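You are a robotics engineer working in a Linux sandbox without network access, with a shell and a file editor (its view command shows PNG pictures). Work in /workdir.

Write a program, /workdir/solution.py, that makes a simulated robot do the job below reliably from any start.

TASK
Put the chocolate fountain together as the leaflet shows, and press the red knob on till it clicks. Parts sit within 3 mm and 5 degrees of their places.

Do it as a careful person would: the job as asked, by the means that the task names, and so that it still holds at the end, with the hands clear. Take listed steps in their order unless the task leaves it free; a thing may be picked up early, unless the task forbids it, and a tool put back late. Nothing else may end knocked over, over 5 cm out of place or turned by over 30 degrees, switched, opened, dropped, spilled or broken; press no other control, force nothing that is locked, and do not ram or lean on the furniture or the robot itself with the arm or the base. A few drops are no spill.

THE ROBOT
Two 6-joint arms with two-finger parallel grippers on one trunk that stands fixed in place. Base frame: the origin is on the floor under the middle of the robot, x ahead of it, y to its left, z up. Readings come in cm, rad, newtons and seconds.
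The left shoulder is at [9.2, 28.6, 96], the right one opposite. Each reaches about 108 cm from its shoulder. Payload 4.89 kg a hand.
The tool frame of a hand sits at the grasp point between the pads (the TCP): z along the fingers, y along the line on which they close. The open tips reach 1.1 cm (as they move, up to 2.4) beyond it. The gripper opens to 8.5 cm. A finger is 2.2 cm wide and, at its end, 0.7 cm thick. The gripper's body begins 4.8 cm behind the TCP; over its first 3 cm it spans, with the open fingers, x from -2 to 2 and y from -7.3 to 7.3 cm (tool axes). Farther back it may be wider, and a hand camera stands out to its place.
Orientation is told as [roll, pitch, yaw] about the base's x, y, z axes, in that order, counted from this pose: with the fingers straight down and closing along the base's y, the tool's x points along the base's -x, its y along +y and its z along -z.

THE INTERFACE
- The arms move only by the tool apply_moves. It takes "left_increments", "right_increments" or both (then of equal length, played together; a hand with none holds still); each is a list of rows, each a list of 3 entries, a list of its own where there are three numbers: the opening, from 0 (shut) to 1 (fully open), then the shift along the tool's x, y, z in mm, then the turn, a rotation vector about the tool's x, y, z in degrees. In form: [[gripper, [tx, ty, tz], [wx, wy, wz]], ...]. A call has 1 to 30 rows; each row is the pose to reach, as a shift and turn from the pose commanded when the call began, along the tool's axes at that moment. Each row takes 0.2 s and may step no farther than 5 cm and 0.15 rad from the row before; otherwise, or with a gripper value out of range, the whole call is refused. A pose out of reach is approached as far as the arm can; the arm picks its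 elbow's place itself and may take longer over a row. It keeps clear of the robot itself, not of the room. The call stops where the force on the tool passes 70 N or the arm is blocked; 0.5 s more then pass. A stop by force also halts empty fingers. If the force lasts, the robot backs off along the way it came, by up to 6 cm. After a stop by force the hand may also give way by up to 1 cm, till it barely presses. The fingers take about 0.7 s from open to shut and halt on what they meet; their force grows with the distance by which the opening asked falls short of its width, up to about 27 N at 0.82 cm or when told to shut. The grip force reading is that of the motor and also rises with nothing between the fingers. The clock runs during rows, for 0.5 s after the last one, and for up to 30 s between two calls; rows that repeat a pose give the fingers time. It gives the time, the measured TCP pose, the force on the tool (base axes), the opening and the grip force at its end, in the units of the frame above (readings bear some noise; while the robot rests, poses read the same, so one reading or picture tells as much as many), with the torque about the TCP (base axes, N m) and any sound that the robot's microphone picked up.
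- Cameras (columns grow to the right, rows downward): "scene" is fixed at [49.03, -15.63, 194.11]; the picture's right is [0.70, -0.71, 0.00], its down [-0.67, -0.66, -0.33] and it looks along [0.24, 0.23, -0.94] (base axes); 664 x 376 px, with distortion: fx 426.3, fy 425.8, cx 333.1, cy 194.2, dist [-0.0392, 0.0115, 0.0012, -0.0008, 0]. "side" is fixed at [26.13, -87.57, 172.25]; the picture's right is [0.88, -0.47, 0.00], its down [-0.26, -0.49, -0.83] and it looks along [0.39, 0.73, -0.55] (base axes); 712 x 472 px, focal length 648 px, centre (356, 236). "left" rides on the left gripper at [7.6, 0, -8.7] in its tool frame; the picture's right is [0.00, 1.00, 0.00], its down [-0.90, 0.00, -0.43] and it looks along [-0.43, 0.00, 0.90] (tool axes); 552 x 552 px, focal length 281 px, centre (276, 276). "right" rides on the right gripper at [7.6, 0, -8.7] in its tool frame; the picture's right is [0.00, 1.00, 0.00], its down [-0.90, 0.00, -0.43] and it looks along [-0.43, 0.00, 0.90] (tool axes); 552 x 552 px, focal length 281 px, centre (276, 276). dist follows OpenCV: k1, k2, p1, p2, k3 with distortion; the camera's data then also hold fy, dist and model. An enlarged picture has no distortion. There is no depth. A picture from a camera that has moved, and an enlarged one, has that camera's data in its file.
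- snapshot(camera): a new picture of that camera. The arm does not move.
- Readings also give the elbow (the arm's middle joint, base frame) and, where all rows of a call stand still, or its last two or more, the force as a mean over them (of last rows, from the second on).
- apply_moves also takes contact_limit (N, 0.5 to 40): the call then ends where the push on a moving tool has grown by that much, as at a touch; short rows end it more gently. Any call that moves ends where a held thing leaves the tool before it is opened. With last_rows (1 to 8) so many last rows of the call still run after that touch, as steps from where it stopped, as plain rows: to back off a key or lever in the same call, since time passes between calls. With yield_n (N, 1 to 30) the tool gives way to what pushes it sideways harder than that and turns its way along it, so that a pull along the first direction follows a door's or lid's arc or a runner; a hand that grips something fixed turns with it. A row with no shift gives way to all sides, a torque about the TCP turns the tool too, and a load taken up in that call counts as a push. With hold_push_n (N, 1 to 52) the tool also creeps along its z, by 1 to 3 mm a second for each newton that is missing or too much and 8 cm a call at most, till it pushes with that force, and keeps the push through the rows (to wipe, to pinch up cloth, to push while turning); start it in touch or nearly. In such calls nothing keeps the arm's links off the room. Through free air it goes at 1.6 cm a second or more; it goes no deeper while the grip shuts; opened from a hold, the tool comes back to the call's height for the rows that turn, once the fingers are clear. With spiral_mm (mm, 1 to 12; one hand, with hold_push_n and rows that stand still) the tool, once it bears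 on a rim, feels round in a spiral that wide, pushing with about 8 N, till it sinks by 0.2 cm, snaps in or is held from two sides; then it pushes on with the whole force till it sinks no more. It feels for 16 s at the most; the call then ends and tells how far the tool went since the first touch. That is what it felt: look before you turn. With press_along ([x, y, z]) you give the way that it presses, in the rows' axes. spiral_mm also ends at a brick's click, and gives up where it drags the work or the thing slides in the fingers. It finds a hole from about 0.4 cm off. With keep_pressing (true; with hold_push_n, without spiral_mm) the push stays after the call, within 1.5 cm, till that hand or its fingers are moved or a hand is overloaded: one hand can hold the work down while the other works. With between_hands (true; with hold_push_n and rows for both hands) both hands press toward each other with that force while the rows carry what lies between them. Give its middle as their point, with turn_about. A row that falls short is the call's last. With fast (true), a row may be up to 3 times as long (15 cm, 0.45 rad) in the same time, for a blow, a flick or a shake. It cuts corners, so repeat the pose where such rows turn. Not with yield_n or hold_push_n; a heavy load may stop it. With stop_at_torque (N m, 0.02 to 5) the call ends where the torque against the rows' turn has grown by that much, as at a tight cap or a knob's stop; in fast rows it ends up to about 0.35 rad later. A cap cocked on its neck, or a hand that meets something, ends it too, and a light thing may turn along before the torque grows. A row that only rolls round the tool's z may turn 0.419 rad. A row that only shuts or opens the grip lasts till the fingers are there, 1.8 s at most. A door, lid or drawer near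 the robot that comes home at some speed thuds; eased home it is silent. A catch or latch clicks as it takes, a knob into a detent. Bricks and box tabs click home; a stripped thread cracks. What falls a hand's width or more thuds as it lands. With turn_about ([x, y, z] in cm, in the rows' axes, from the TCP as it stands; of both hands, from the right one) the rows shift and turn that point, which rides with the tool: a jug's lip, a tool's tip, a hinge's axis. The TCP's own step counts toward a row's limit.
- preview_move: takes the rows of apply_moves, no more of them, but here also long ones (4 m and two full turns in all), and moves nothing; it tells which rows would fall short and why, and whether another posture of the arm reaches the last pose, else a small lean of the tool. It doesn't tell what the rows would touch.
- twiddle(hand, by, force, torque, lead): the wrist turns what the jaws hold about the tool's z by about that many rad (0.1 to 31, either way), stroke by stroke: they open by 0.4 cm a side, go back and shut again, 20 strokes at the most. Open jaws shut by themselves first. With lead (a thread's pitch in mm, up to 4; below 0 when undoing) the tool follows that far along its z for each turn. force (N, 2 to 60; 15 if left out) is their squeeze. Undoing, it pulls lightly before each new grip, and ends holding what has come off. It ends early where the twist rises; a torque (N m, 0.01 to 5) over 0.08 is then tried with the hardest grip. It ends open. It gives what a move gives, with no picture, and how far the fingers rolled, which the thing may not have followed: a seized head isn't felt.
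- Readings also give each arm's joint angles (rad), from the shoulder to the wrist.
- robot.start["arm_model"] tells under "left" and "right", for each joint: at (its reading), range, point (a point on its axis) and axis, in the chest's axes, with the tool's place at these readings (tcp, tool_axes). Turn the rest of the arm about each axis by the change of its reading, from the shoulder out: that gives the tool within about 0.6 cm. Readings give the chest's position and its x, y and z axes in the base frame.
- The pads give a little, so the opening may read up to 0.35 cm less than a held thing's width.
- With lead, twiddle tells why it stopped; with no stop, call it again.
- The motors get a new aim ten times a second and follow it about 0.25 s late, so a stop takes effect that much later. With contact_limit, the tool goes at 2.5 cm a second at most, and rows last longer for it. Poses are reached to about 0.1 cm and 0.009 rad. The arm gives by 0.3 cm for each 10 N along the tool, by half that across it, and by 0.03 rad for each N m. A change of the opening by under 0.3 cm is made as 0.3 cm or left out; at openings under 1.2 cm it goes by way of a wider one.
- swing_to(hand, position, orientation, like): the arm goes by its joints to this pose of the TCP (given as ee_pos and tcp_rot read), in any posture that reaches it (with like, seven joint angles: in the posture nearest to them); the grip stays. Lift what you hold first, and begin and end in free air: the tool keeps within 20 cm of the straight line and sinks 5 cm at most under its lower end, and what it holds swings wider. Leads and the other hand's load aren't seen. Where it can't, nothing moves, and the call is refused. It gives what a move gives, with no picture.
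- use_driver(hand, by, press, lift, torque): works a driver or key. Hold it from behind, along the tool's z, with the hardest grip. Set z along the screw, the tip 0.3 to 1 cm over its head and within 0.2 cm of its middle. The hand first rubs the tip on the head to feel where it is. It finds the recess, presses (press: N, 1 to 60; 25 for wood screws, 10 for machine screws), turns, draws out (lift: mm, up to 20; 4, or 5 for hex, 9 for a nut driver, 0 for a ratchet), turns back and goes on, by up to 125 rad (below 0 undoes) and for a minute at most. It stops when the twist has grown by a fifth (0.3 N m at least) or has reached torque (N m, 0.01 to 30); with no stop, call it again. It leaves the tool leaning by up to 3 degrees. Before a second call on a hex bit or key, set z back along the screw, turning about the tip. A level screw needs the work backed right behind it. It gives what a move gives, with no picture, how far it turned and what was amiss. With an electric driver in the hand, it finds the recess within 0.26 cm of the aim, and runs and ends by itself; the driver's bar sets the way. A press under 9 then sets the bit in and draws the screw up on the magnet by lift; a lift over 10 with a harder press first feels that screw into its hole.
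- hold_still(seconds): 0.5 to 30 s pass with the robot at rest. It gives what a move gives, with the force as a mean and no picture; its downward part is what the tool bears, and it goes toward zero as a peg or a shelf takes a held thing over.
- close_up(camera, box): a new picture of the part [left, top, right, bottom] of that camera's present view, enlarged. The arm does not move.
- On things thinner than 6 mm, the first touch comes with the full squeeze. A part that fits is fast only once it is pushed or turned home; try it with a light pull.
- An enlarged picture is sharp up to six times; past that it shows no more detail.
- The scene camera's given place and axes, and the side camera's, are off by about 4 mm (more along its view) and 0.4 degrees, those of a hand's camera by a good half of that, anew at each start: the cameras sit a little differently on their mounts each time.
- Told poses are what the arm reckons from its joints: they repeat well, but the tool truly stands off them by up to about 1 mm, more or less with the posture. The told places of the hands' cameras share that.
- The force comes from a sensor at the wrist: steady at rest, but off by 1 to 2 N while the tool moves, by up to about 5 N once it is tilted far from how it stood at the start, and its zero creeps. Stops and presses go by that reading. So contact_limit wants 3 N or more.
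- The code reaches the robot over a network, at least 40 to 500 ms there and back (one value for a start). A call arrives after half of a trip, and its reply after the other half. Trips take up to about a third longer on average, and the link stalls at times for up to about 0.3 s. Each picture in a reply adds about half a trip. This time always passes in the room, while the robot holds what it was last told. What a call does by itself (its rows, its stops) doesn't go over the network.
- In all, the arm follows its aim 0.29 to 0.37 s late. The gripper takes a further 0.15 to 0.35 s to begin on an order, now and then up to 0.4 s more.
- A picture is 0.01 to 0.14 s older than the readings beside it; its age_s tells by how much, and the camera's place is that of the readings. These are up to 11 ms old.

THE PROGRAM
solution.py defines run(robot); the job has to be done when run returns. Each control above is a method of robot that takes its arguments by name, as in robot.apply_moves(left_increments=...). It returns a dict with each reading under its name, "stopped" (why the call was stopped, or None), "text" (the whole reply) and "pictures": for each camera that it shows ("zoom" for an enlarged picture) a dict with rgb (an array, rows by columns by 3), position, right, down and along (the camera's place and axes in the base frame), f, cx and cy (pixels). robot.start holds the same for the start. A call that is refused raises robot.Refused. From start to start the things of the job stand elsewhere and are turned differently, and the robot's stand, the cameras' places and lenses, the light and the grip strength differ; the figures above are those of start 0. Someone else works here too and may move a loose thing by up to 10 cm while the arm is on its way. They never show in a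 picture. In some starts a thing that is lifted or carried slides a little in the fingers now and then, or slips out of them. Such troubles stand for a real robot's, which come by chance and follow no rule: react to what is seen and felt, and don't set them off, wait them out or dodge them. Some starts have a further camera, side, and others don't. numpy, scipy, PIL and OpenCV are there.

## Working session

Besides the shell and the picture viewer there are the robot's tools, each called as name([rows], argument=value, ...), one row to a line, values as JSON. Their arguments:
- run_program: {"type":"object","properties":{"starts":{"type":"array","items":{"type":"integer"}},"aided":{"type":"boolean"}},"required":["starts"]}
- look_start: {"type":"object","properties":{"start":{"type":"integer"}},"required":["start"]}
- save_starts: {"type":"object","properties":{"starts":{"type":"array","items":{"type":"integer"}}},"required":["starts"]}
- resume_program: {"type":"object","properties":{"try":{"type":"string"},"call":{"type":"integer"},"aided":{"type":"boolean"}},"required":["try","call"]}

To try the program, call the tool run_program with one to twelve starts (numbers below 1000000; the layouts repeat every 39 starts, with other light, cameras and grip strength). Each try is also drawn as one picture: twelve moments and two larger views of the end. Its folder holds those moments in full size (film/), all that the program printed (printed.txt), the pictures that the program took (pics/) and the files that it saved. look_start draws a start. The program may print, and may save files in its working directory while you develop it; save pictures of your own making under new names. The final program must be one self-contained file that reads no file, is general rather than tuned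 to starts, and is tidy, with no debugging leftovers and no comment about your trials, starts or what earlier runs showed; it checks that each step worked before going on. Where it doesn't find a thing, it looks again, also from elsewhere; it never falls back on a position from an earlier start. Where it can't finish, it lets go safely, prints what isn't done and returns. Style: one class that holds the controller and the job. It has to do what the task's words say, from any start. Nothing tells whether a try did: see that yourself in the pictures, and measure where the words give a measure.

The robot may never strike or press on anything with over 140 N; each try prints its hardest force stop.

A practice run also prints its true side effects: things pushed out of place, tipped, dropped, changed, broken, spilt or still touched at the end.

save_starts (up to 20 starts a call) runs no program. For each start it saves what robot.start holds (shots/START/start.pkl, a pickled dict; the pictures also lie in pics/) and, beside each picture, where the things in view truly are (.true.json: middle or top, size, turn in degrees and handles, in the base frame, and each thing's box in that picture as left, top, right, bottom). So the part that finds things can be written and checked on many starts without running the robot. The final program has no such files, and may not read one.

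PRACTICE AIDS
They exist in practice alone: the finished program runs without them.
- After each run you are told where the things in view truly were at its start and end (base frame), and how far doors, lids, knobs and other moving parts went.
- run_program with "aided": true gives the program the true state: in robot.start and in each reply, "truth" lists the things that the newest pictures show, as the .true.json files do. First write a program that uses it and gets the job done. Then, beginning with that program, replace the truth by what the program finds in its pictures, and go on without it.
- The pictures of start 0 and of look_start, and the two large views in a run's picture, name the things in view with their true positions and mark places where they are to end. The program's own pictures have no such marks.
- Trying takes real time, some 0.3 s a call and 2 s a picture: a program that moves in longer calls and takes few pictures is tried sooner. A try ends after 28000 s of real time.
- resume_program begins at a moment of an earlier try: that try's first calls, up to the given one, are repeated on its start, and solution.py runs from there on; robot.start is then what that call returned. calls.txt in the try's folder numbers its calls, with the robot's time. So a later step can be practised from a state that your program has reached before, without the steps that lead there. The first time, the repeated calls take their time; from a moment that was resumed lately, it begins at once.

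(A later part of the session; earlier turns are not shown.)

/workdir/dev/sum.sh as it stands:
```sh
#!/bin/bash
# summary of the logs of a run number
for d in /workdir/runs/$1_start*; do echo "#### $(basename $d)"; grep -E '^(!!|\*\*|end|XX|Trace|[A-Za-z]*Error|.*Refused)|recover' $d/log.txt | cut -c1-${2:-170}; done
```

run_program(starts=[1,2,3,6,9,12,13,14], aided=true)

```text
start 1: the program ran to its end; ended at 495 s after 221 calls; force stops 0; side effects: fountain knob is still touched; picture: runs/015_start1/film.png
truly, at the start (base frame, cm): fountain base middle [75.2, 13.0, 95.7], turned -90.0 degrees; chocolate basin middle [81.0, 40.0, 92.8], turned -90.0 degrees; white auger middle [87.0, 26.5, 99.2], turned -90.0 degrees; fountain tower middle [66.0, 25.0, 97.9], turned -58.0 degrees; large tier middle [83.5, -16.0, 92.9], turned -90.0 degrees; medium tier middle [70.0, -2.0, 92.9], turned -90.0 degrees; small tier middle [84.8, -1.6, 92.9], turned -147.0 degrees; crown cup middle [67.9, -17.4, 92.6], turned -23.0 degrees; red auger knob middle [64.4, 46.7, 92.4], turned -123.0 degrees
truly, at the end (base frame, cm): fountain base middle [75.2, 13.0, 95.7], turned -90.0 degrees; chocolate basin middle [75.5, 13.1, 98.0], turned -120.0 degrees; white auger middle [75.5, 13.0, 105.4], turned -75.0 degrees; fountain tower middle [75.5, 13.1, 103.5], turned -28.0 degrees; large tier middle [75.6, 13.2, 101.3], turned -75.0 degrees; medium tier middle [75.6, 13.1, 104.3], turned -75.0 degrees; small tier middle [75.6, 13.1, 107.1], turned -131.0 degrees; crown cup middle [75.6, 13.2, 110.4], turned -38.0 degrees; red auger knob middle [37.8, 55.9, 125.4], turned 116.0 degrees
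truly, parts that move: kitchen scale tare button slides from 0 (shut) to 2 (open) mm: -0 at the start, -0 to -0 on the way, -0 at the end; top baking drawer slides from 0 (shut) to 380 (open) mm: 0 at the start, 0 to 0 on the way, 0 at the end; hob power key slides from 0 (shut) to 2 (open) mm: -0 at the start, -0 to -0 on the way, -0 at the end; hob minus key slides from 0 (shut) to 2 (open) mm: -0 at the start, -0 to -0 on the way, -0 at the end; second baking drawer slides from 0 (shut) to 380 (open) mm: 0 at the start, 0 to 0 on the way, 0 at the end; dial turns from 0 (shut) to 355 (open) degrees: 0 at the start, 0 to 0 on the way, 0 at the end
CRASH

start 2: the program ran to its end; ended at 373 s after 142 calls; force stops 0; side effects: fountain large is still touched; picture: runs/015_start2/film.png
truly, at the start (base frame, cm): fountain base middle [65.2, -2.0, 95.7], turned -90.0 degrees; chocolate basin middle [70.5, 26.9, 92.8], turned 81.0 degrees; white auger middle [77.0, 11.5, 99.2], turned -90.0 degrees; fountain tower middle [80.0, -1.1, 97.9], turned 113.0 degrees; large tier middle [72.8, -30.2, 92.9], turned 96.0 degrees; medium tier middle [55.1, -16.4, 92.9], turned 171.0 degrees; small tier middle [75.1, -15.4, 92.9], turned -8.0 degrees; crown cup middle [55.2, -33.1, 92.6], turned -132.0 degrees; red auger knob middle [56.5, 28.6, 92.4], turned -141.0 degrees; pastry board middle [67.5, -2.0, 91.7], turned -90.0 degrees
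truly, at the end (base frame, cm): fountain base middle [65.2, -2.0, 95.7], turned -90.0 degrees; chocolate basin middle [65.5, -2.0, 98.0], turned -69.0 degrees; white auger middle [65.5, -2.0, 105.4], turned -126.0 degrees; fountain tower middle [65.5, -2.0, 103.5], turned 113.0 degrees; large tier middle [65.5, -2.0, 104.8], turned 49.0 degrees; medium tier middle [55.1, -16.4, 92.9], turned 171.0 degrees; small tier middle [75.1, -15.4, 92.9], turned -8.0 degrees; crown cup middle [55.2, -33.1, 92.6], turned -132.0 degrees; red auger knob middle [56.5, 28.6, 92.4], turned -141.0 degrees; pastry board middle [67.5, -2.0, 91.7], turned -90.0 degrees; kitchen scale tare button middle [86.4, 6.5, 91.9], slid to -0.0 (shut 0.0, open 0.2); leaflet middle [94.5, -18.5, 103.3], turned -90.0 degrees; kitchen scale middle [95.0, 12.0, 90.9], turned -90.0 degrees
truly, parts that move: kitchen scale tare button slides from 0 (shut) to 2 (open) mm: -0 at the start, -0 to -0 on the way, -0 at the end; top baking drawer slides from 0 (shut) to 380 (open) mm: 0 at the start, 0 to 0 on the way, 0 at the end; hob power key slides from 0 (shut) to 2 (open) mm: -0 at the start, -0 to -0 on the way, -0 at the end; hob plus key slides from 0 (shut) to 2 (open) mm: -0 at the start, -0 to -0 on the way, -0 at the end; dial turns from 0 (shut) to 355 (open) degrees: 0 at the start, 0 to 0 on the way, 0 at the end
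CRASH

start 3: the program did not end by itself; ended at 46 s after 7 calls; force stops 0; side effects: none; picture: runs/015_start3/film.png
truly, at the start (base frame, cm): fountain base middle [62.7, 1.6, 95.7], turned -82.0 degrees; chocolate basin middle [70.6, 28.4, 92.8], turned -90.0 degrees; white auger middle [76.6, 14.9, 99.2], turned -90.0 degrees; fountain tower middle [62.0, 14.2, 97.9], turned -90.0 degrees; large tier middle [68.0, -35.8, 92.9], turned 151.0 degrees; medium tier middle [59.6, -13.6, 92.9], turned -90.0 degrees; small tier middle [71.1, -12.7, 92.9], turned 17.0 degrees; crown cup middle [50.5, -27.9, 92.2], turned -83.0 degrees; red auger knob middle [54.2, 29.0, 92.4], turned -95.0 degrees; pastry board middle [67.1, 1.4, 91.7], turned -90.0 degrees
truly, at the end (base frame, cm): fountain base middle [62.7, 1.6, 95.7], turned -82.0 degrees; chocolate basin middle [70.6, 28.4, 92.8], turned -90.0 degrees; white auger middle [76.6, 14.9, 99.2], turned -90.0 degrees; fountain tower middle [62.0, 14.2, 97.9], turned -90.0 degrees; large tier middle [68.0, -35.8, 92.9], turned 151.0 degrees; medium tier middle [59.6, -13.6, 92.9], turned -90.0 degrees; small tier middle [71.1, -12.7, 92.9], turned 17.0 degrees; crown cup middle [50.5, -27.9, 92.2], turned -83.0 degrees; red auger knob middle [54.2, 29.0, 92.4], turned -95.0 degrees; pastry board middle [67.1, 1.4, 91.7], turned -90.0 degrees; kitchen scale tare button middle [86.4, 6.5, 91.9], slid to -0.0 (shut 0.0, open 0.2); measuring cup middle [90.4, 35.3, 92.8], turned -125.0 degrees; kitchen scale middle [95.0, 12.0, 90.9], turned -90.0 degrees; top baking drawer middle [69.5, 46.5, 75.6], slid to 0.0 (shut 0.0, open 38.0); hob power key middle [84.4, 60.5, 90.3], slid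 to -0.0 (shut 0.0, open 0.2)
truly, parts that move: kitchen scale tare button slides from 0 (shut) to 2 (open) mm: -0 at the start, -0 to -0 on the way, -0 at the end; top baking drawer slides from 0 (shut) to 380 (open) mm: 0 at the start, 0 to 0 on the way, 0 at the end; hob power key slides from 0 (shut) to 2 (open) mm: -0 at the start, -0 to -0 on the way, -0 at the end

start 6: the program ran to its end; ended at 615 s after 247 calls; force stops 0; side effects: fountain knob is still touched; picture: runs/015_start6/film.png
truly, at the start (base frame, cm): fountain base middle [53.3, 0.4, 95.7], turned -88.0 degrees; chocolate basin middle [66.0, 25.0, 92.8], turned -90.0 degrees; white auger middle [72.0, 11.5, 99.2], turned -90.0 degrees; fountain tower middle [51.6, 16.4, 97.9], turned 28.0 degrees; large tier middle [64.5, -41.3, 92.9], turned -157.0 degrees; medium tier middle [50.4, -15.3, 92.9], turned -169.0 degrees; small tier middle [68.5, 0.2, 92.9], turned 125.0 degrees; crown cup middle [49.1, -28.9, 92.6], turned 120.0 degrees; red auger knob middle [49.5, 29.5, 92.4], turned 78.0 degrees; pastry board middle [62.5, -2.0, 91.7], turned -90.0 degrees
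truly, at the end (base frame, cm): fountain base middle [53.3, 0.4, 95.7], turned -88.0 degrees; chocolate basin middle [53.6, 0.4, 98.0], turned -105.0 degrees; white auger middle [53.6, 0.4, 105.4], turned -120.0 degrees; fountain tower middle [53.6, 0.4, 103.5], turned 102.0 degrees; large tier middle [53.6, 0.3, 101.3], turned -126.0 degrees; medium tier middle [53.6, 0.4, 104.3], turned 160.0 degrees; small tier middle [53.5, 0.4, 107.1], turned 170.0 degrees; crown cup middle [53.5, 0.4, 110.4], turned 119.0 degrees; red auger knob middle [38.1, 56.0, 125.4], turned -13.0 degrees
truly, parts that move: kitchen scale tare button slides from 0 (shut) to 2 (open) mm: -0 at the start, -0 to -0 on the way, -0 at the end; top baking drawer slides from 0 (shut) to 380 (open) mm: 0 at the start, 0 to 0 on the way, 0 at the end; hob power key slides from 0 (shut) to 2 (open) mm: -0 at the start, -0 to -0 on the way, -0 at the end; hob plus key slides from 0 (shut) to 2 (open) mm: -0 at the start, -0 to -0 on the way, -0 at the end; dial turns from 0 (shut) to 355 (open) degrees: 0 at the start, 0 to 0 on the way, 0 at the end; second baking drawer slides from 0 (shut) to 380 (open) mm: 0 at the start, 0 to 0 on the way, 0 at the end
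CRASH

start 9: the program ran to its end; ended at 469 s after 210 calls; force stops 0; side effects: none; picture: runs/015_start9/film.png
truly, at the start (base frame, cm): fountain base middle [83.0, -2.3, 95.7], turned 101.0 degrees; chocolate basin middle [81.0, 25.0, 92.8], turned -90.0 degrees; white auger middle [87.0, 11.5, 99.2], turned -90.0 degrees; fountain tower middle [66.5, 11.8, 97.9], turned -7.0 degrees; large tier middle [83.5, -31.0, 92.9], turned -90.0 degrees; medium tier middle [66.3, 0.9, 92.9], turned -102.0 degrees; small tier middle [85.5, -18.0, 92.9], turned -90.0 degrees; crown cup middle [65.8, -38.4, 92.6], turned 62.0 degrees; red auger knob middle [65.7, 27.9, 92.4], turned 31.0 degrees
truly, at the end (base frame, cm): fountain base middle [83.0, -2.3, 95.7], turned 101.0 degrees; chocolate basin middle [82.7, -2.4, 98.0], turned -119.0 degrees; white auger middle [82.7, -2.4, 105.4], turned -93.0 degrees; fountain tower middle [82.8, -2.4, 103.5], turned -6.0 degrees; large tier middle [82.8, -2.4, 101.3], turned -74.0 degrees; medium tier middle [82.8, -2.5, 104.3], turned -117.0 degrees; small tier middle [82.8, -2.4, 107.1], turned -89.0 degrees; crown cup middle [82.8, -2.4, 110.4], turned 31.0 degrees; red auger knob middle [82.7, -2.4, 113.3], turned 16.0 degrees
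truly, parts that move: kitchen scale tare button slides from 0 (shut) to 2 (open) mm: -0 at the start, -0 to -0 on the way, -0 at the end; top baking drawer slides from 0 (shut) to 380 (open) mm: 0 at the start, 0 to 0 on the way, 0 at the end; hob power key slides from 0 (shut) to 2 (open) mm: -0 at the start, -0 to -0 on the way, -0 at the end; hob plus key slides from 0 (shut) to 2 (open) mm: -0 at the start, -0 to -0 on the way, -0 at the end; dial turns from 0 (shut) to 355 (open) degrees: 0 at the start, 0 to 0 on the way, 0 at the end; second baking drawer slides from 0 (shut) to 380 (open) mm: 0 at the start, 0 to 0 on the way, 0 at the end

start 12: the program did not end by itself; ended at 11 s after 6 calls; force stops 0; side effects: none; picture: runs/015_start12/film.png
truly, at the start (base frame, cm): fountain base middle [67.2, 11.2, 95.7], turned 88.0 degrees; chocolate basin middle [71.0, 35.0, 92.8], turned -90.0 degrees; white auger middle [77.0, 21.5, 99.2], turned -90.0 degrees; fountain tower middle [58.1, 23.2, 97.9], turned -157.0 degrees; large tier middle [73.5, -21.0, 92.9], turned -90.0 degrees; medium tier middle [64.9, -6.4, 92.9], turned 85.0 degrees; small tier middle [78.3, -3.0, 92.9], turned 69.0 degrees; crown cup middle [55.7, -17.8, 92.6], turned -49.0 degrees; red auger knob middle [52.9, 37.6, 92.4], turned -13.0 degrees; pastry board middle [67.5, 8.0, 91.7], turned -90.0 degrees
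truly, at the end (base frame, cm): fountain base middle [67.2, 11.2, 95.7], turned 88.0 degrees; chocolate basin middle [71.0, 35.0, 92.8], turned -90.0 degrees; white auger middle [77.0, 21.5, 99.2], turned -90.0 degrees; fountain tower middle [58.1, 23.2, 97.9], turned -157.0 degrees; large tier middle [73.5, -21.0, 92.9], turned -90.0 degrees; medium tier middle [64.9, -6.4, 92.9], turned 85.0 degrees; small tier middle [78.3, -3.0, 92.9], turned 69.0 degrees; crown cup middle [55.7, -17.8, 92.6], turned -49.0 degrees; red auger knob middle [52.9, 37.6, 92.4], turned -13.0 degrees

start 13: the program ran to its end; ended at 380 s after 172 calls; force stops 0; side effects: fountain large is still touched; picture: runs/015_start13/film.png
truly, at the start (base frame, cm): fountain base middle [73.3, 15.7, 95.7], turned 98.0 degrees; chocolate basin middle [71.0, 40.0, 92.8], turned -90.0 degrees; white auger middle [77.0, 26.5, 99.2], turned -90.0 degrees; fountain tower middle [59.7, 20.9, 97.9], turned 139.0 degrees; large tier middle [75.7, -17.9, 92.9], turned -176.0 degrees; medium tier middle [64.1, -3.2, 92.9], turned -28.0 degrees; small tier middle [78.2, -2.0, 92.9], turned 154.0 degrees; crown cup middle [61.7, -17.7, 92.6], turned 147.0 degrees; red auger knob middle [55.7, 37.7, 92.4], turned -139.0 degrees; pastry board middle [67.5, 13.0, 91.7], turned -90.0 degrees
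truly, at the end (base frame, cm): fountain base middle [73.3, 15.8, 95.7], turned 98.0 degrees; chocolate basin middle [73.0, 15.8, 98.0], turned -164.0 degrees; white auger middle [73.0, 15.7, 105.4], turned -105.0 degrees; fountain tower middle [72.9, 15.8, 103.5], turned -115.0 degrees; large tier middle [73.1, 15.7, 104.9], turned -145.0 degrees; medium tier middle [64.1, -3.2, 92.9], turned -27.0 degrees; small tier middle [78.2, -2.0, 92.9], turned 154.0 degrees; crown cup middle [61.7, -17.7, 92.6], turned 147.0 degrees; red auger knob middle [55.7, 37.7, 92.4], turned -139.0 degrees; pastry board middle [67.5, 13.0, 91.7], turned -90.0 degrees; kitchen scale tare button middle [86.4, 21.5, 91.9], slid to -0.0 (shut 0.0, open 0.2); leaflet middle [94.5, -3.5, 103.3], turned -90.0 degrees; kitchen scale middle [95.0, 27.0, 90.9], turned -90.0 degrees
truly, parts that move: kitchen scale tare button slides from 0 (shut) to 2 (open) mm: -0 at the start, -0 to -0 on the way, -0 at the end; top baking drawer slides from 0 (shut) to 380 (open) mm: 0 at the start, 0 to 0 on the way, 0 at the end; hob power key slides from 0 (shut) to 2 (open) mm: -0 at the start, -0 to -0 on the way, -0 at the end; hob plus key slides from 0 (shut) to 2 (open) mm: -0 at the start, -0 to -0 on the way, -0 at the end; dial turns from 0 (shut) to 355 (open) degrees: 0 at the start, 0 to 0 on the way, 0 at the end
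CRASH

start 14: the program ran to its end; ended at 661 s after 208 calls; force stops 0; side effects: fountain medium is still touched; picture: runs/015_start14/film.png
truly, at the start (base frame, cm): fountain base middle [70.2, 8.0, 95.7], turned -90.0 degrees; chocolate basin middle [72.1, 35.5, 92.8], turned 4.0 degrees; white auger middle [82.0, 21.5, 99.2], turned -90.0 degrees; fountain tower middle [67.7, 23.0, 97.9], turned -91.0 degrees; large tier middle [77.5, -27.3, 92.9], turned -176.0 degrees; medium tier middle [61.8, -8.4, 92.9], turned 62.0 degrees; small tier middle [80.5, -8.0, 92.9], turned -90.0 degrees; crown cup middle [55.9, -21.4, 92.1], turned 38.0 degrees; red auger knob middle [55.9, 33.1, 91.0], turned -94.0 degrees; pastry board middle [72.5, 8.0, 91.7], turned -90.0 degrees
truly, at the end (base frame, cm): fountain base middle [70.2, 8.0, 95.7], turned -90.0 degrees; chocolate basin middle [70.5, 8.1, 98.0], turned 19.0 degrees; white auger middle [70.5, 8.0, 105.4], turned -60.0 degrees; fountain tower middle [70.6, 8.1, 103.5], turned -15.0 degrees; large tier middle [70.6, 8.1, 101.3], turned 154.0 degrees; medium tier middle [70.6, 8.0, 104.3], turned 0.0 degrees; small tier middle [80.5, -8.0, 92.9], turned -90.0 degrees; crown cup middle [55.9, -21.4, 92.1], turned 38.0 degrees; red auger knob middle [55.9, 33.1, 91.0], turned -94.0 degrees; pastry board middle [72.5, 8.0, 91.7], turned -90.0 degrees; kitchen scale tare button middle [91.4, 16.5, 91.9], slid to -0.0 (shut 0.0, open 0.2); leaflet middle [99.5, -8.5, 103.3], turned -90.0 degrees; kitchen scale middle [100.0, 22.0, 90.9], turned -90.0 degrees
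truly, parts that move: kitchen scale tare button slides from 0 (shut) to 2 (open) mm: -0 at the start, -0 to -0 on the way, -0 at the end; top baking drawer slides from 0 (shut) to 380 (open) mm: 0 at the start, 0 to 0 on the way, 0 at the end; hob power key slides from 0 (shut) to 2 (open) mm: -0 at the start, -0 to -0 on the way, -0 at the end; hob plus key slides from 0 (shut) to 2 (open) mm: -0 at the start, -0 to -0 on the way, -0 at the end; second baking drawer slides from 0 (shut) to 380 (open) mm: 0 at the start, 0 to 0 on the way, 0 at the end; dial turns from 0 (shut) to 355 (open) degrees: 0 at the start, 0 to 0 on the way, 0 at the end
```

```bash
cd /workdir; dev/sum.sh 015
```

```text
#### 015_start1
** [97] truth moved lid [123.0, 45.0, 103.1] 0 -> [126.0, -20.0, 94.4] 0
!! [140] Setback in check_grip: the medium tier isn't in the fingers as it should be 
== [140] t313 recover
!! [216] Setback in check_target: the fountain isn't where it was 
== [216] t483 recover
Traceback (most recent call last):
  File "solution.py", line 1354, in recover
ValueError: expected a matrix (2-D array), got a 1 array
end ['base', 'basin', 'auger', 'tower', 'large tier', 'medium tier', 'small tier', 'crown cup'] False 221 t 495.0 cpu 108
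#### 015_start12
#### 015_start13
XX pressed basin -0.25 [ 0.02 -0.01  0.08]
XX pressed auger 0.010000000000005116 [-0.15  0.05  0.21]
XX pressed tower -0.2400000000000091 [-0.11  0.01  0.13]
** [150] truth moved lid [113.0, 45.0, 103.1] 0 -> [116.0, -20.0, 94.4] 0
Traceback (most recent call last):
Refused: row 1 steps farther than a row can; nothing moved
end ['base', 'basin', 'auger', 'tower'] False 172 t 375.7 cpu 65
#### 015_start14
!! [48] Setback in check_target: the fountain isn't where it was 
== [48] t120 recover
** [103] truth moved lid [118.0, 40.0, 103.1] 0 -> [121.0, -25.0, 94.4] 0
!! [148] Setback in fit: the medium tier didn't go all the way down 
== [148] t413 recover
!! [173] Setback in check_grip: the medium tier isn't in the fingers as it should be 
== [173] t507 recover
!! [189] Setback in check_grip: the medium tier isn't in the fingers as it should be 
== [189] t581 recover
!! [208] Setback in check_grip: the medium tier isn't in the fingers as it should be 
end ['base', 'basin', 'auger', 'tower', 'large tier'] False 208 t 660.7 cpu 240
#### 015_start2
!! [48] Setback in check_target: the fountain isn't where it was 
== [48] t129 recover
** [108] truth moved lid [113.0, 30.0, 103.1] 0 -> [116.0, -35.0, 94.4] 0
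!! [128] Setback in fit: the large tier didn't go all the way down 
== [128] t326 recover
Traceback (most recent call last):
Refused: row 1 steps farther than a row can; nothing moved
end ['base', 'basin', 'auger', 'tower'] False 142 t 369.1 cpu 114
#### 015_start3
#### 015_start6
!! [37] Setback in examine: the auger isn't where it was 
== [37] t120 recover
!! [121] Setback in check_grip: the large tier isn't in the fingers as it should be 
== [121] t337 recover
!! [140] Setback in fit: the large tier didn't go all the way down 
== [140] t387 recover
!! [242] Setback in check_target: the fountain isn't where it was 
== [242] t607 recover
Traceback (most recent call last):
  File "solution.py", line 1354, in recover
ValueError: expected a matrix (2-D array), got a 1 array
end ['base', 'basin', 'auger', 'tower', 'large tier', 'medium tier', 'small tier', 'crown cup'] False 247 t 614.4 cpu 229
#### 015_start9
** [98] truth moved lid [123.0, 30.0, 103.1] 0 -> [126.0, -35.0, 94.4] 0
end ['base', 'basin', 'auger', 'tower', 'large tier', 'medium tier', 'small tier', 'crown cup', 'knob'] True 210 t 469.0 cpu 105
```

```bash
cd /workdir && for s in 3 12; do cat runs/015_start$s/printed.txt | tail -5; tail -3 runs/015_start$s/log.txt | cut -c1-200; done; tail -22 runs/015_start1/log.txt | cut -c1-170; tail -32 runs/015_start13/log.txt | cut -c1-170
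```

```text
  survey [66.5   0.75 91.4 ] bas [-0.1 -0.6 -0. ] bas [-0.3 -0.5 -0. ] aug [-0.3 -0.5  0. ] tow [-0.4 -0.5  0. ] lar [-0.2 -0.8  0. ] med [-0.4 -0.6  0. ] sma [-0.3 -0.7  0. ] cro [-0.4 -0.8 -0. ] L35
== [6] t8 take basin
  ways 178 [(7.3, 'left', 30, 0, 0.0), (7.3, 'left', 45, 0, 0.0)]
             ~^^^^^^^^^^^^^
  File "solution.py", line 1365, in build
    self.recover()
    ~~~~~~~~~~~~^^
  File "solution.py", line 1434, in g
    try: out=f(self,*a,**k)
             ~^^^^^^^^^^^^^
  File "solution.py", line 1354, in recover
    self.survey()
    ~~~~~~~~~~~^^
  File "solution.py", line 1434, in g
    try: out=f(self,*a,**k)
             ~^^^^^^^^^^^^^
  File "solution.py", line 1027, in survey
    found = self.search(loose, views)
  File "solution.py", line 1037, in search
    likely = share_out(found)
  File "solution.py", line 606, in share_out
    pairs = zip(*linear_sum_assignment(scores, maximize=True))
                 ~~~~~~~~~~~~~~~~~~~~~^^^^^^^^^^^^^^^^^^^^^^^
ValueError: expected a matrix (2-D array), got a 1 array
end ['base', 'basin', 'auger', 'tower', 'large tier', 'medium tier', 'small tier', 'crown cup'] False 221 t 495.0 cpu 108
             ~^^^^^^^^^^^^^
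  File "solution.py", line 1305, in fit
    self.enter(hand, yaw, gate)
    ~~~~~~~~~~^^^^^^^^^^^^^^^^^
  File "solution.py", line 1434, in g
    try: out=f(self,*a,**k)
             ~^^^^^^^^^^^^^
  File "solution.py", line 1277, in enter
    self.settle(hand, self.aim(hand, yaw, gate + 0.4), 0.035, to_world(self.held[hand][1], step["bore"] * UP))
    ~~~~~~~~~~~^^^^^^^^^^^^^^^^^^^^^^^^^^^^^^^^^^^^^^^^^^^^^^^^^^^^^^^^^^^^^^^^^^^^^^^^^^^^^^^^^^^^^^^^^^^^^^^
  File "solution.py", line 1434, in g
    try: out=f(self,*a,**k)
             ~^^^^^^^^^^^^^
  File "solution.py", line 845, in settle
    self.follow(hand, [shifted(goal, rise * UP) for rise in (0.6, 0.6, 0.3, 0)])
    ~~~~~~~~~~~^^^^^^^^^^^^^^^^^^^^^^^^^^^^^^^^^^^^^^^^^^^^^^^^^^^^^^^^^^^^^^^^^
  File "solution.py", line 1434, in g
    try: out=f(self,*a,**k)
             ~^^^^^^^^^^^^^
  File "solution.py", line 805, in follow
    reply = self.note(self.robot.apply_moves(**{hand + "_increments": rows}, **options))
                      ~~~~~~~~~~~~~~~~~~~~~~^^^^^^^^^^^^^^^^^^^^^^^^^^^^^^^^^^^^^^^^^^^
  File "solution.py", line 1406, in g
    s.n+=1; rep=f(*a,**kw); s.see(rep); s.t=rep.get('time_s',s.t)
                ~^^^^^^^^^
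           ~~~~~~~~~~~~^^
Refused: row 1 steps farther than a row can; nothing moved
end ['base', 'basin', 'auger', 'tower'] False 172 t 375.7 cpu 65
```

```bash
cd /workdir && grep -B14 -m1 Traceback runs/015_start13/log.txt | cut -c1-170; for s in 14 6 2 1; do echo "## $s"; grep -B5 '^!!' runs/015_start$s/log.txt | grep -v '^--' | cut -c1-150 | head -${N:-22}; done
```

```text
  mount right [ 7.43 -0.05 -8.68] [-4.35  0.    9.01]
  ways 27 [(7.0, 'right', -135, 55, 0.0), (6.9, 'right', -135, 60, 0.0)]
  examine(1) #41 large tier m0.89 s0.98 foot [ 75.73 -17.95  91.37] lean 0.4 err [ 0.04 -0.04 -0.03] ttilt 0
   [162] right n15 d70.0 pos [ 75.17 -18.5   95.34] F [-2.   1.1  0. ] gap 7.11  
  examine(1) #42 large tier m0.89 s0.84 foot [ 75.74 -17.96  91.47] lean 0.4 err [ 0.05 -0.05  0.07] ttilt 0
  settle 0 [0.04 0.02 0.06] [ 1.38 -2.17  3.81]
== [165] t359 fit large tier right
  check_grip(1) #43 large tier m0.81 s0.80 foot [ 73.01  11.75 115.86] lean 0.3 err [ 0.11 -0.05  0.06] ttilt 1
      in tool [-2.65 -0.01  2.88] [ 0.82 -0.   -0.58]
  check_target(1) #44 tower m0.64 s0.83 foot [73.13 15.62 97.14] lean 0.6 err [ 0.16 -0.17  0.14] ttilt 0
   [170] right n25 d124.3 pos [ 72.98  14.8  107.25] F [-1.7  0.9 -1.2] gap 5.07  
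  check_grip(1) #45 large tier m0.47 s0.41 foot [ 73.17  15.62 103.38] lean 2.7 err [ 0.05 -0.14 -0.02] ttilt 0
  check_grip(50) #46 large tier m0.64 s0.37 foot [ 72.96  14.99 103.1 ] lean 11.7 err [-0.04 -0.42 -0.33] ttilt 0
      in tool [-3.29 -0.05  2.54] [ 0.92  0.01 -0.4 ]
Traceback (most recent call last):
## 14
  settle 1 [-0.01 -0.02 -0.06] [-3.83 -3.61 -1.09]
== [45] t114 fit auger left
  check_grip(1) #17 auger m0.71 s0.91 foot [ 70.57   8.12 102.58] lean 1.3 err [-0.01 -0.04 -0.02] ttilt 2
      in tool [ 9.73  0.03 11.24] [-0.69 -0.   -0.73]
  check_target(1) #18 base m0.44 s0.62 foot [69.87  8.3  91.5 ] lean 0.0 err [-0.33  0.3   0.1 ] ttilt 0
!! [48] Setback in check_target: the fountain isn't where it was 
   [146] right n7 d19.2 pos [ 70.5    7.23 107.2 ] F [-1.6  1.  -0.3] gap 4.68  
   [147] right n9 d7.0 pos [ 70.46   7.21 106.74] F [-0.9  1.5  1. ] gap 4.68 stopped in row 9 (right hand): the force on the tool changed 
  check_grip(1) #59 medium tier m0.36 s0.35 foot [ 70.59   8.   102.79] lean 0.5 err [-0.01 -0.12 -0.01] ttilt 0
  check_grip(50) #60 medium tier m0.79 s0.29 foot [ 70.64   7.62 102.56] lean 7.5 err [ 0.05 -0.28 -0.25] ttilt 0
      in tool [-3.17  0.1   2.76] [ 0.89 -0.03 -0.46]
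!! [148] Setback in fit: the medium tier didn't go all the way down 
   [170] right n10 d9.1 pos [ 70.43   7.26 109.04] F [-1.2  1.8 -0.2] gap 4.68  
   [171] right n7 d18.6 pos [ 70.42   7.26 107.18] F [-0.7  2.1 -0.3] gap 4.68  
   [172] right n9 d7.0 pos [ 70.43   7.24 106.77] F [-0.6  1.9  0.7] gap 4.68 stopped in row 9 (right hand): the force on the tool changed 
  check_grip(1) #68 medium tier m0.50 s0.35 foot [ 70.63   8.05 102.79] lean 2.3 err [-0.   -0.11 -0.01] ttilt 0
  check_grip(50) #69 medium tier m0.50 s0.31 foot [ 70.62   7.96 102.02] lean 0.9 err [ 0.   -0.12 -0.78] ttilt 0
!! [173] Setback in check_grip: the medium tier isn't in the fingers as it should be 
   [186] right n10 d9.7 pos [ 70.46   7.25 109.2 ] F [-1.6  1.4  0.2] gap 4.68  
   [187] right n7 d19.6 pos [ 70.44   7.26 107.2 ] F [-0.6  1.9 -0.5] gap 4.68  
   [188] right n9 d6.6 pos [ 70.43   7.26 106.81] F [-0.3  1.6  1.1] gap 4.68 stopped in row 9 (right hand): the force on the tool changed 
  check_grip(1) #74 medium tier m0.48 s0.33 foot [ 70.63   8.01 102.63] lean 1.6 err [ 0.01 -0.12 -0.17] ttilt 0
## 6
  seated(2) #13 basin m0.94 s0.78 foot [53.53  0.39 96.75] lean 0.2 err [ 0.03 -0.01  0.17] ttilt 0
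== [35] t111 take auger
  ways 97 [(9.5, 'left', -105, -45, 0.0), (9.5, 'left', 0, -45, 0.0)]
  examine(12) #14 auger m0.19 s1.00 foot [70.64 10.43 91.38] lean 0.2 err [-1.38 -1.06 -0.02] ttilt 0
  any_way(152) #15 auger m0.23 s1.00 foot [ 70.96  11.36 107.04] lean 177.7 err [-0.98  0.17  0.04] ttilt 0
!! [37] Setback in examine: the auger isn't where it was 
   [118] right n10 d9.4 pos [ 53.38  -0.43 106.19] F [2.8 0.9 0.6] gap 5.13  
   [119] right n7 d21.0 pos [ 53.38  -0.41 104.09] F [2.8 0.9 0.7] gap 5.13  
   [120] right n9 d7.0 pos [ 53.37  -0.4  103.76] F [3.1 1.2 1.8] gap 5.13 stopped in row 8 (right hand): the force on the tool changed 
  check_grip(1) #46 large tier m0.24 s0.15 foot [53.58  0.81 99.95] lean 3.1 err [0.04 0.36 0.15] ttilt 0
  check_grip(50) #47 large tier m0.52 s0.05 foot [53.58  0.88 99.49] lean 10.6 err [-0.11  0.74 -0.34] ttilt 0
!! [121] Setback in check_grip: the large tier isn't in the fingers as it should be 
   [138] right n8 d21.2 pos [ 53.98  -0.31 104.18] F [4.5 1.  0.8] gap 5.13  
   [139] right n9 d7.1 pos [ 54.    -0.29 103.79] F [4.  0.9 2.3] gap 5.13 stopped in row 9 (right hand): the force on the tool changed 
  check_grip(1) #51 large tier m0.51 s0.31 foot [53.65  0.41 99.6 ] lean 2.4 err [ 0.07 -0.05 -0.2 ] ttilt 0
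  check_grip(50) #52 large tier m0.59 s0.30 foot [53.6   0.53 99.27] lean 4.4 err [-0.01  0.02 -0.53] ttilt 0
      in tool [-3.16  0.1   3.28] [ 0.78 -0.05 -0.62]
!! [140] Setback in fit: the large tier didn't go all the way down 
  settle 0 [-0.01 -0.01  0.  ] [-4.94  2.51 -5.19]
== [239] t602 fit knob left
  check_grip(1) #85 knob m0.89 s0.85 foot [ 57.77  -3.68 115.59] lean 0.6 err [-0.02  0.03  0.09] ttilt 1
      in tool [-0.01 -0.03  2.83] [-0. -0. -1.]
## 2
  settle 0 [-0.04  0.01  0.02] [-2.25 -2.56 -4.22]
== [45] t124 fit auger left
  check_grip(1) #18 auger m0.67 s0.91 foot [ 61.53   6.13 102.4 ] lean 0.1 err [-0.06  0.11  0.1 ] ttilt 0
      in tool [ 9.76 -0.02 11.08] [-0.71  0.   -0.7 ]
  check_target(1) #19 base m0.47 s0.80 foot [65.36 -1.85 91.46] lean 0.0 err [0.16 0.14 0.06] ttilt 0
!! [48] Setback in check_target: the fountain isn't where it was 
   [126] right n7 d21.0 pos [ 65.83  -2.63 104.09] F [-2.2 -1.5 -1.4] gap 5.03  
   [127] right n9 d6.9 pos [ 65.82  -2.62 103.71] F [-1.6 -0.9 -0.2] gap 5.03 stopped in row 9 (right hand): the force on the tool changed 
  check_grip(1) #53 large tier m0.51 s0.30 foot [65.59 -1.91 99.51] lean 2.7 err [ 0.07  0.03 -0.29] ttilt 1
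  check_grip(50) #54 large tier m0.71 s0.21 foot [65.63 -2.49 99.32] lean 10.1 err [ 0.04 -0.24 -0.5 ] ttilt 1
      in tool [-3.51 -0.12  2.64] [ 0.91  0.03 -0.41]
!! [128] Setback in fit: the large tier didn't go all the way down 
## 1
   [137] right n10 d9.3 pos [ 75.4   12.3  109.08] F [-1.1  2.6 -3.6] gap 4.68  
   [138] right n7 d18.2 pos [ 75.41  12.3  107.32] F [-1.1  3.  -3.3] gap 4.68  
   [139] right n10 d7.6 pos [ 75.44  12.3  106.86] F [-0.5  3.  -2.1] gap 4.68 stopped in row 10 (right hand): the force on the tool change 
  check_grip(1) #51 medium tier m0.35 s0.14 foot [ 76.05  13.42 103.04] lean 0.7 err [0.43 0.32 0.24] ttilt 0
  check_grip(50) #52 medium tier m0.51 s0.07 foot [ 76.12  13.28 102.29] lean 8.7 err [ 0.6   0.39 -0.53] ttilt 0
!! [140] Setback in check_grip: the medium tier isn't in the fingers as it should be 
== [213] t477 fit knob left
  check_grip(1) #78 knob m0.77 s0.87 foot [ 83.58  13.03 115.78] lean 0.3 err [-0.02  0.04 -0.02] ttilt 1
  check_grip(50) #79 knob m0.71 s0.81 foot [ 83.51  13.05 116.01] lean 16.6 err [-0.37  0.12  0.17] ttilt 1
      in tool [0.45 0.03 2.95] [-0.26  0.   -0.97]
  check_target(1) #80 auger m0.43 s0.63 foot [75.17 13.02 97.58] lean 0.7 err [-0.23  0.02 -0.02] ttilt 0
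!! [216] Setback in check_target: the fountain isn't where it was 
```

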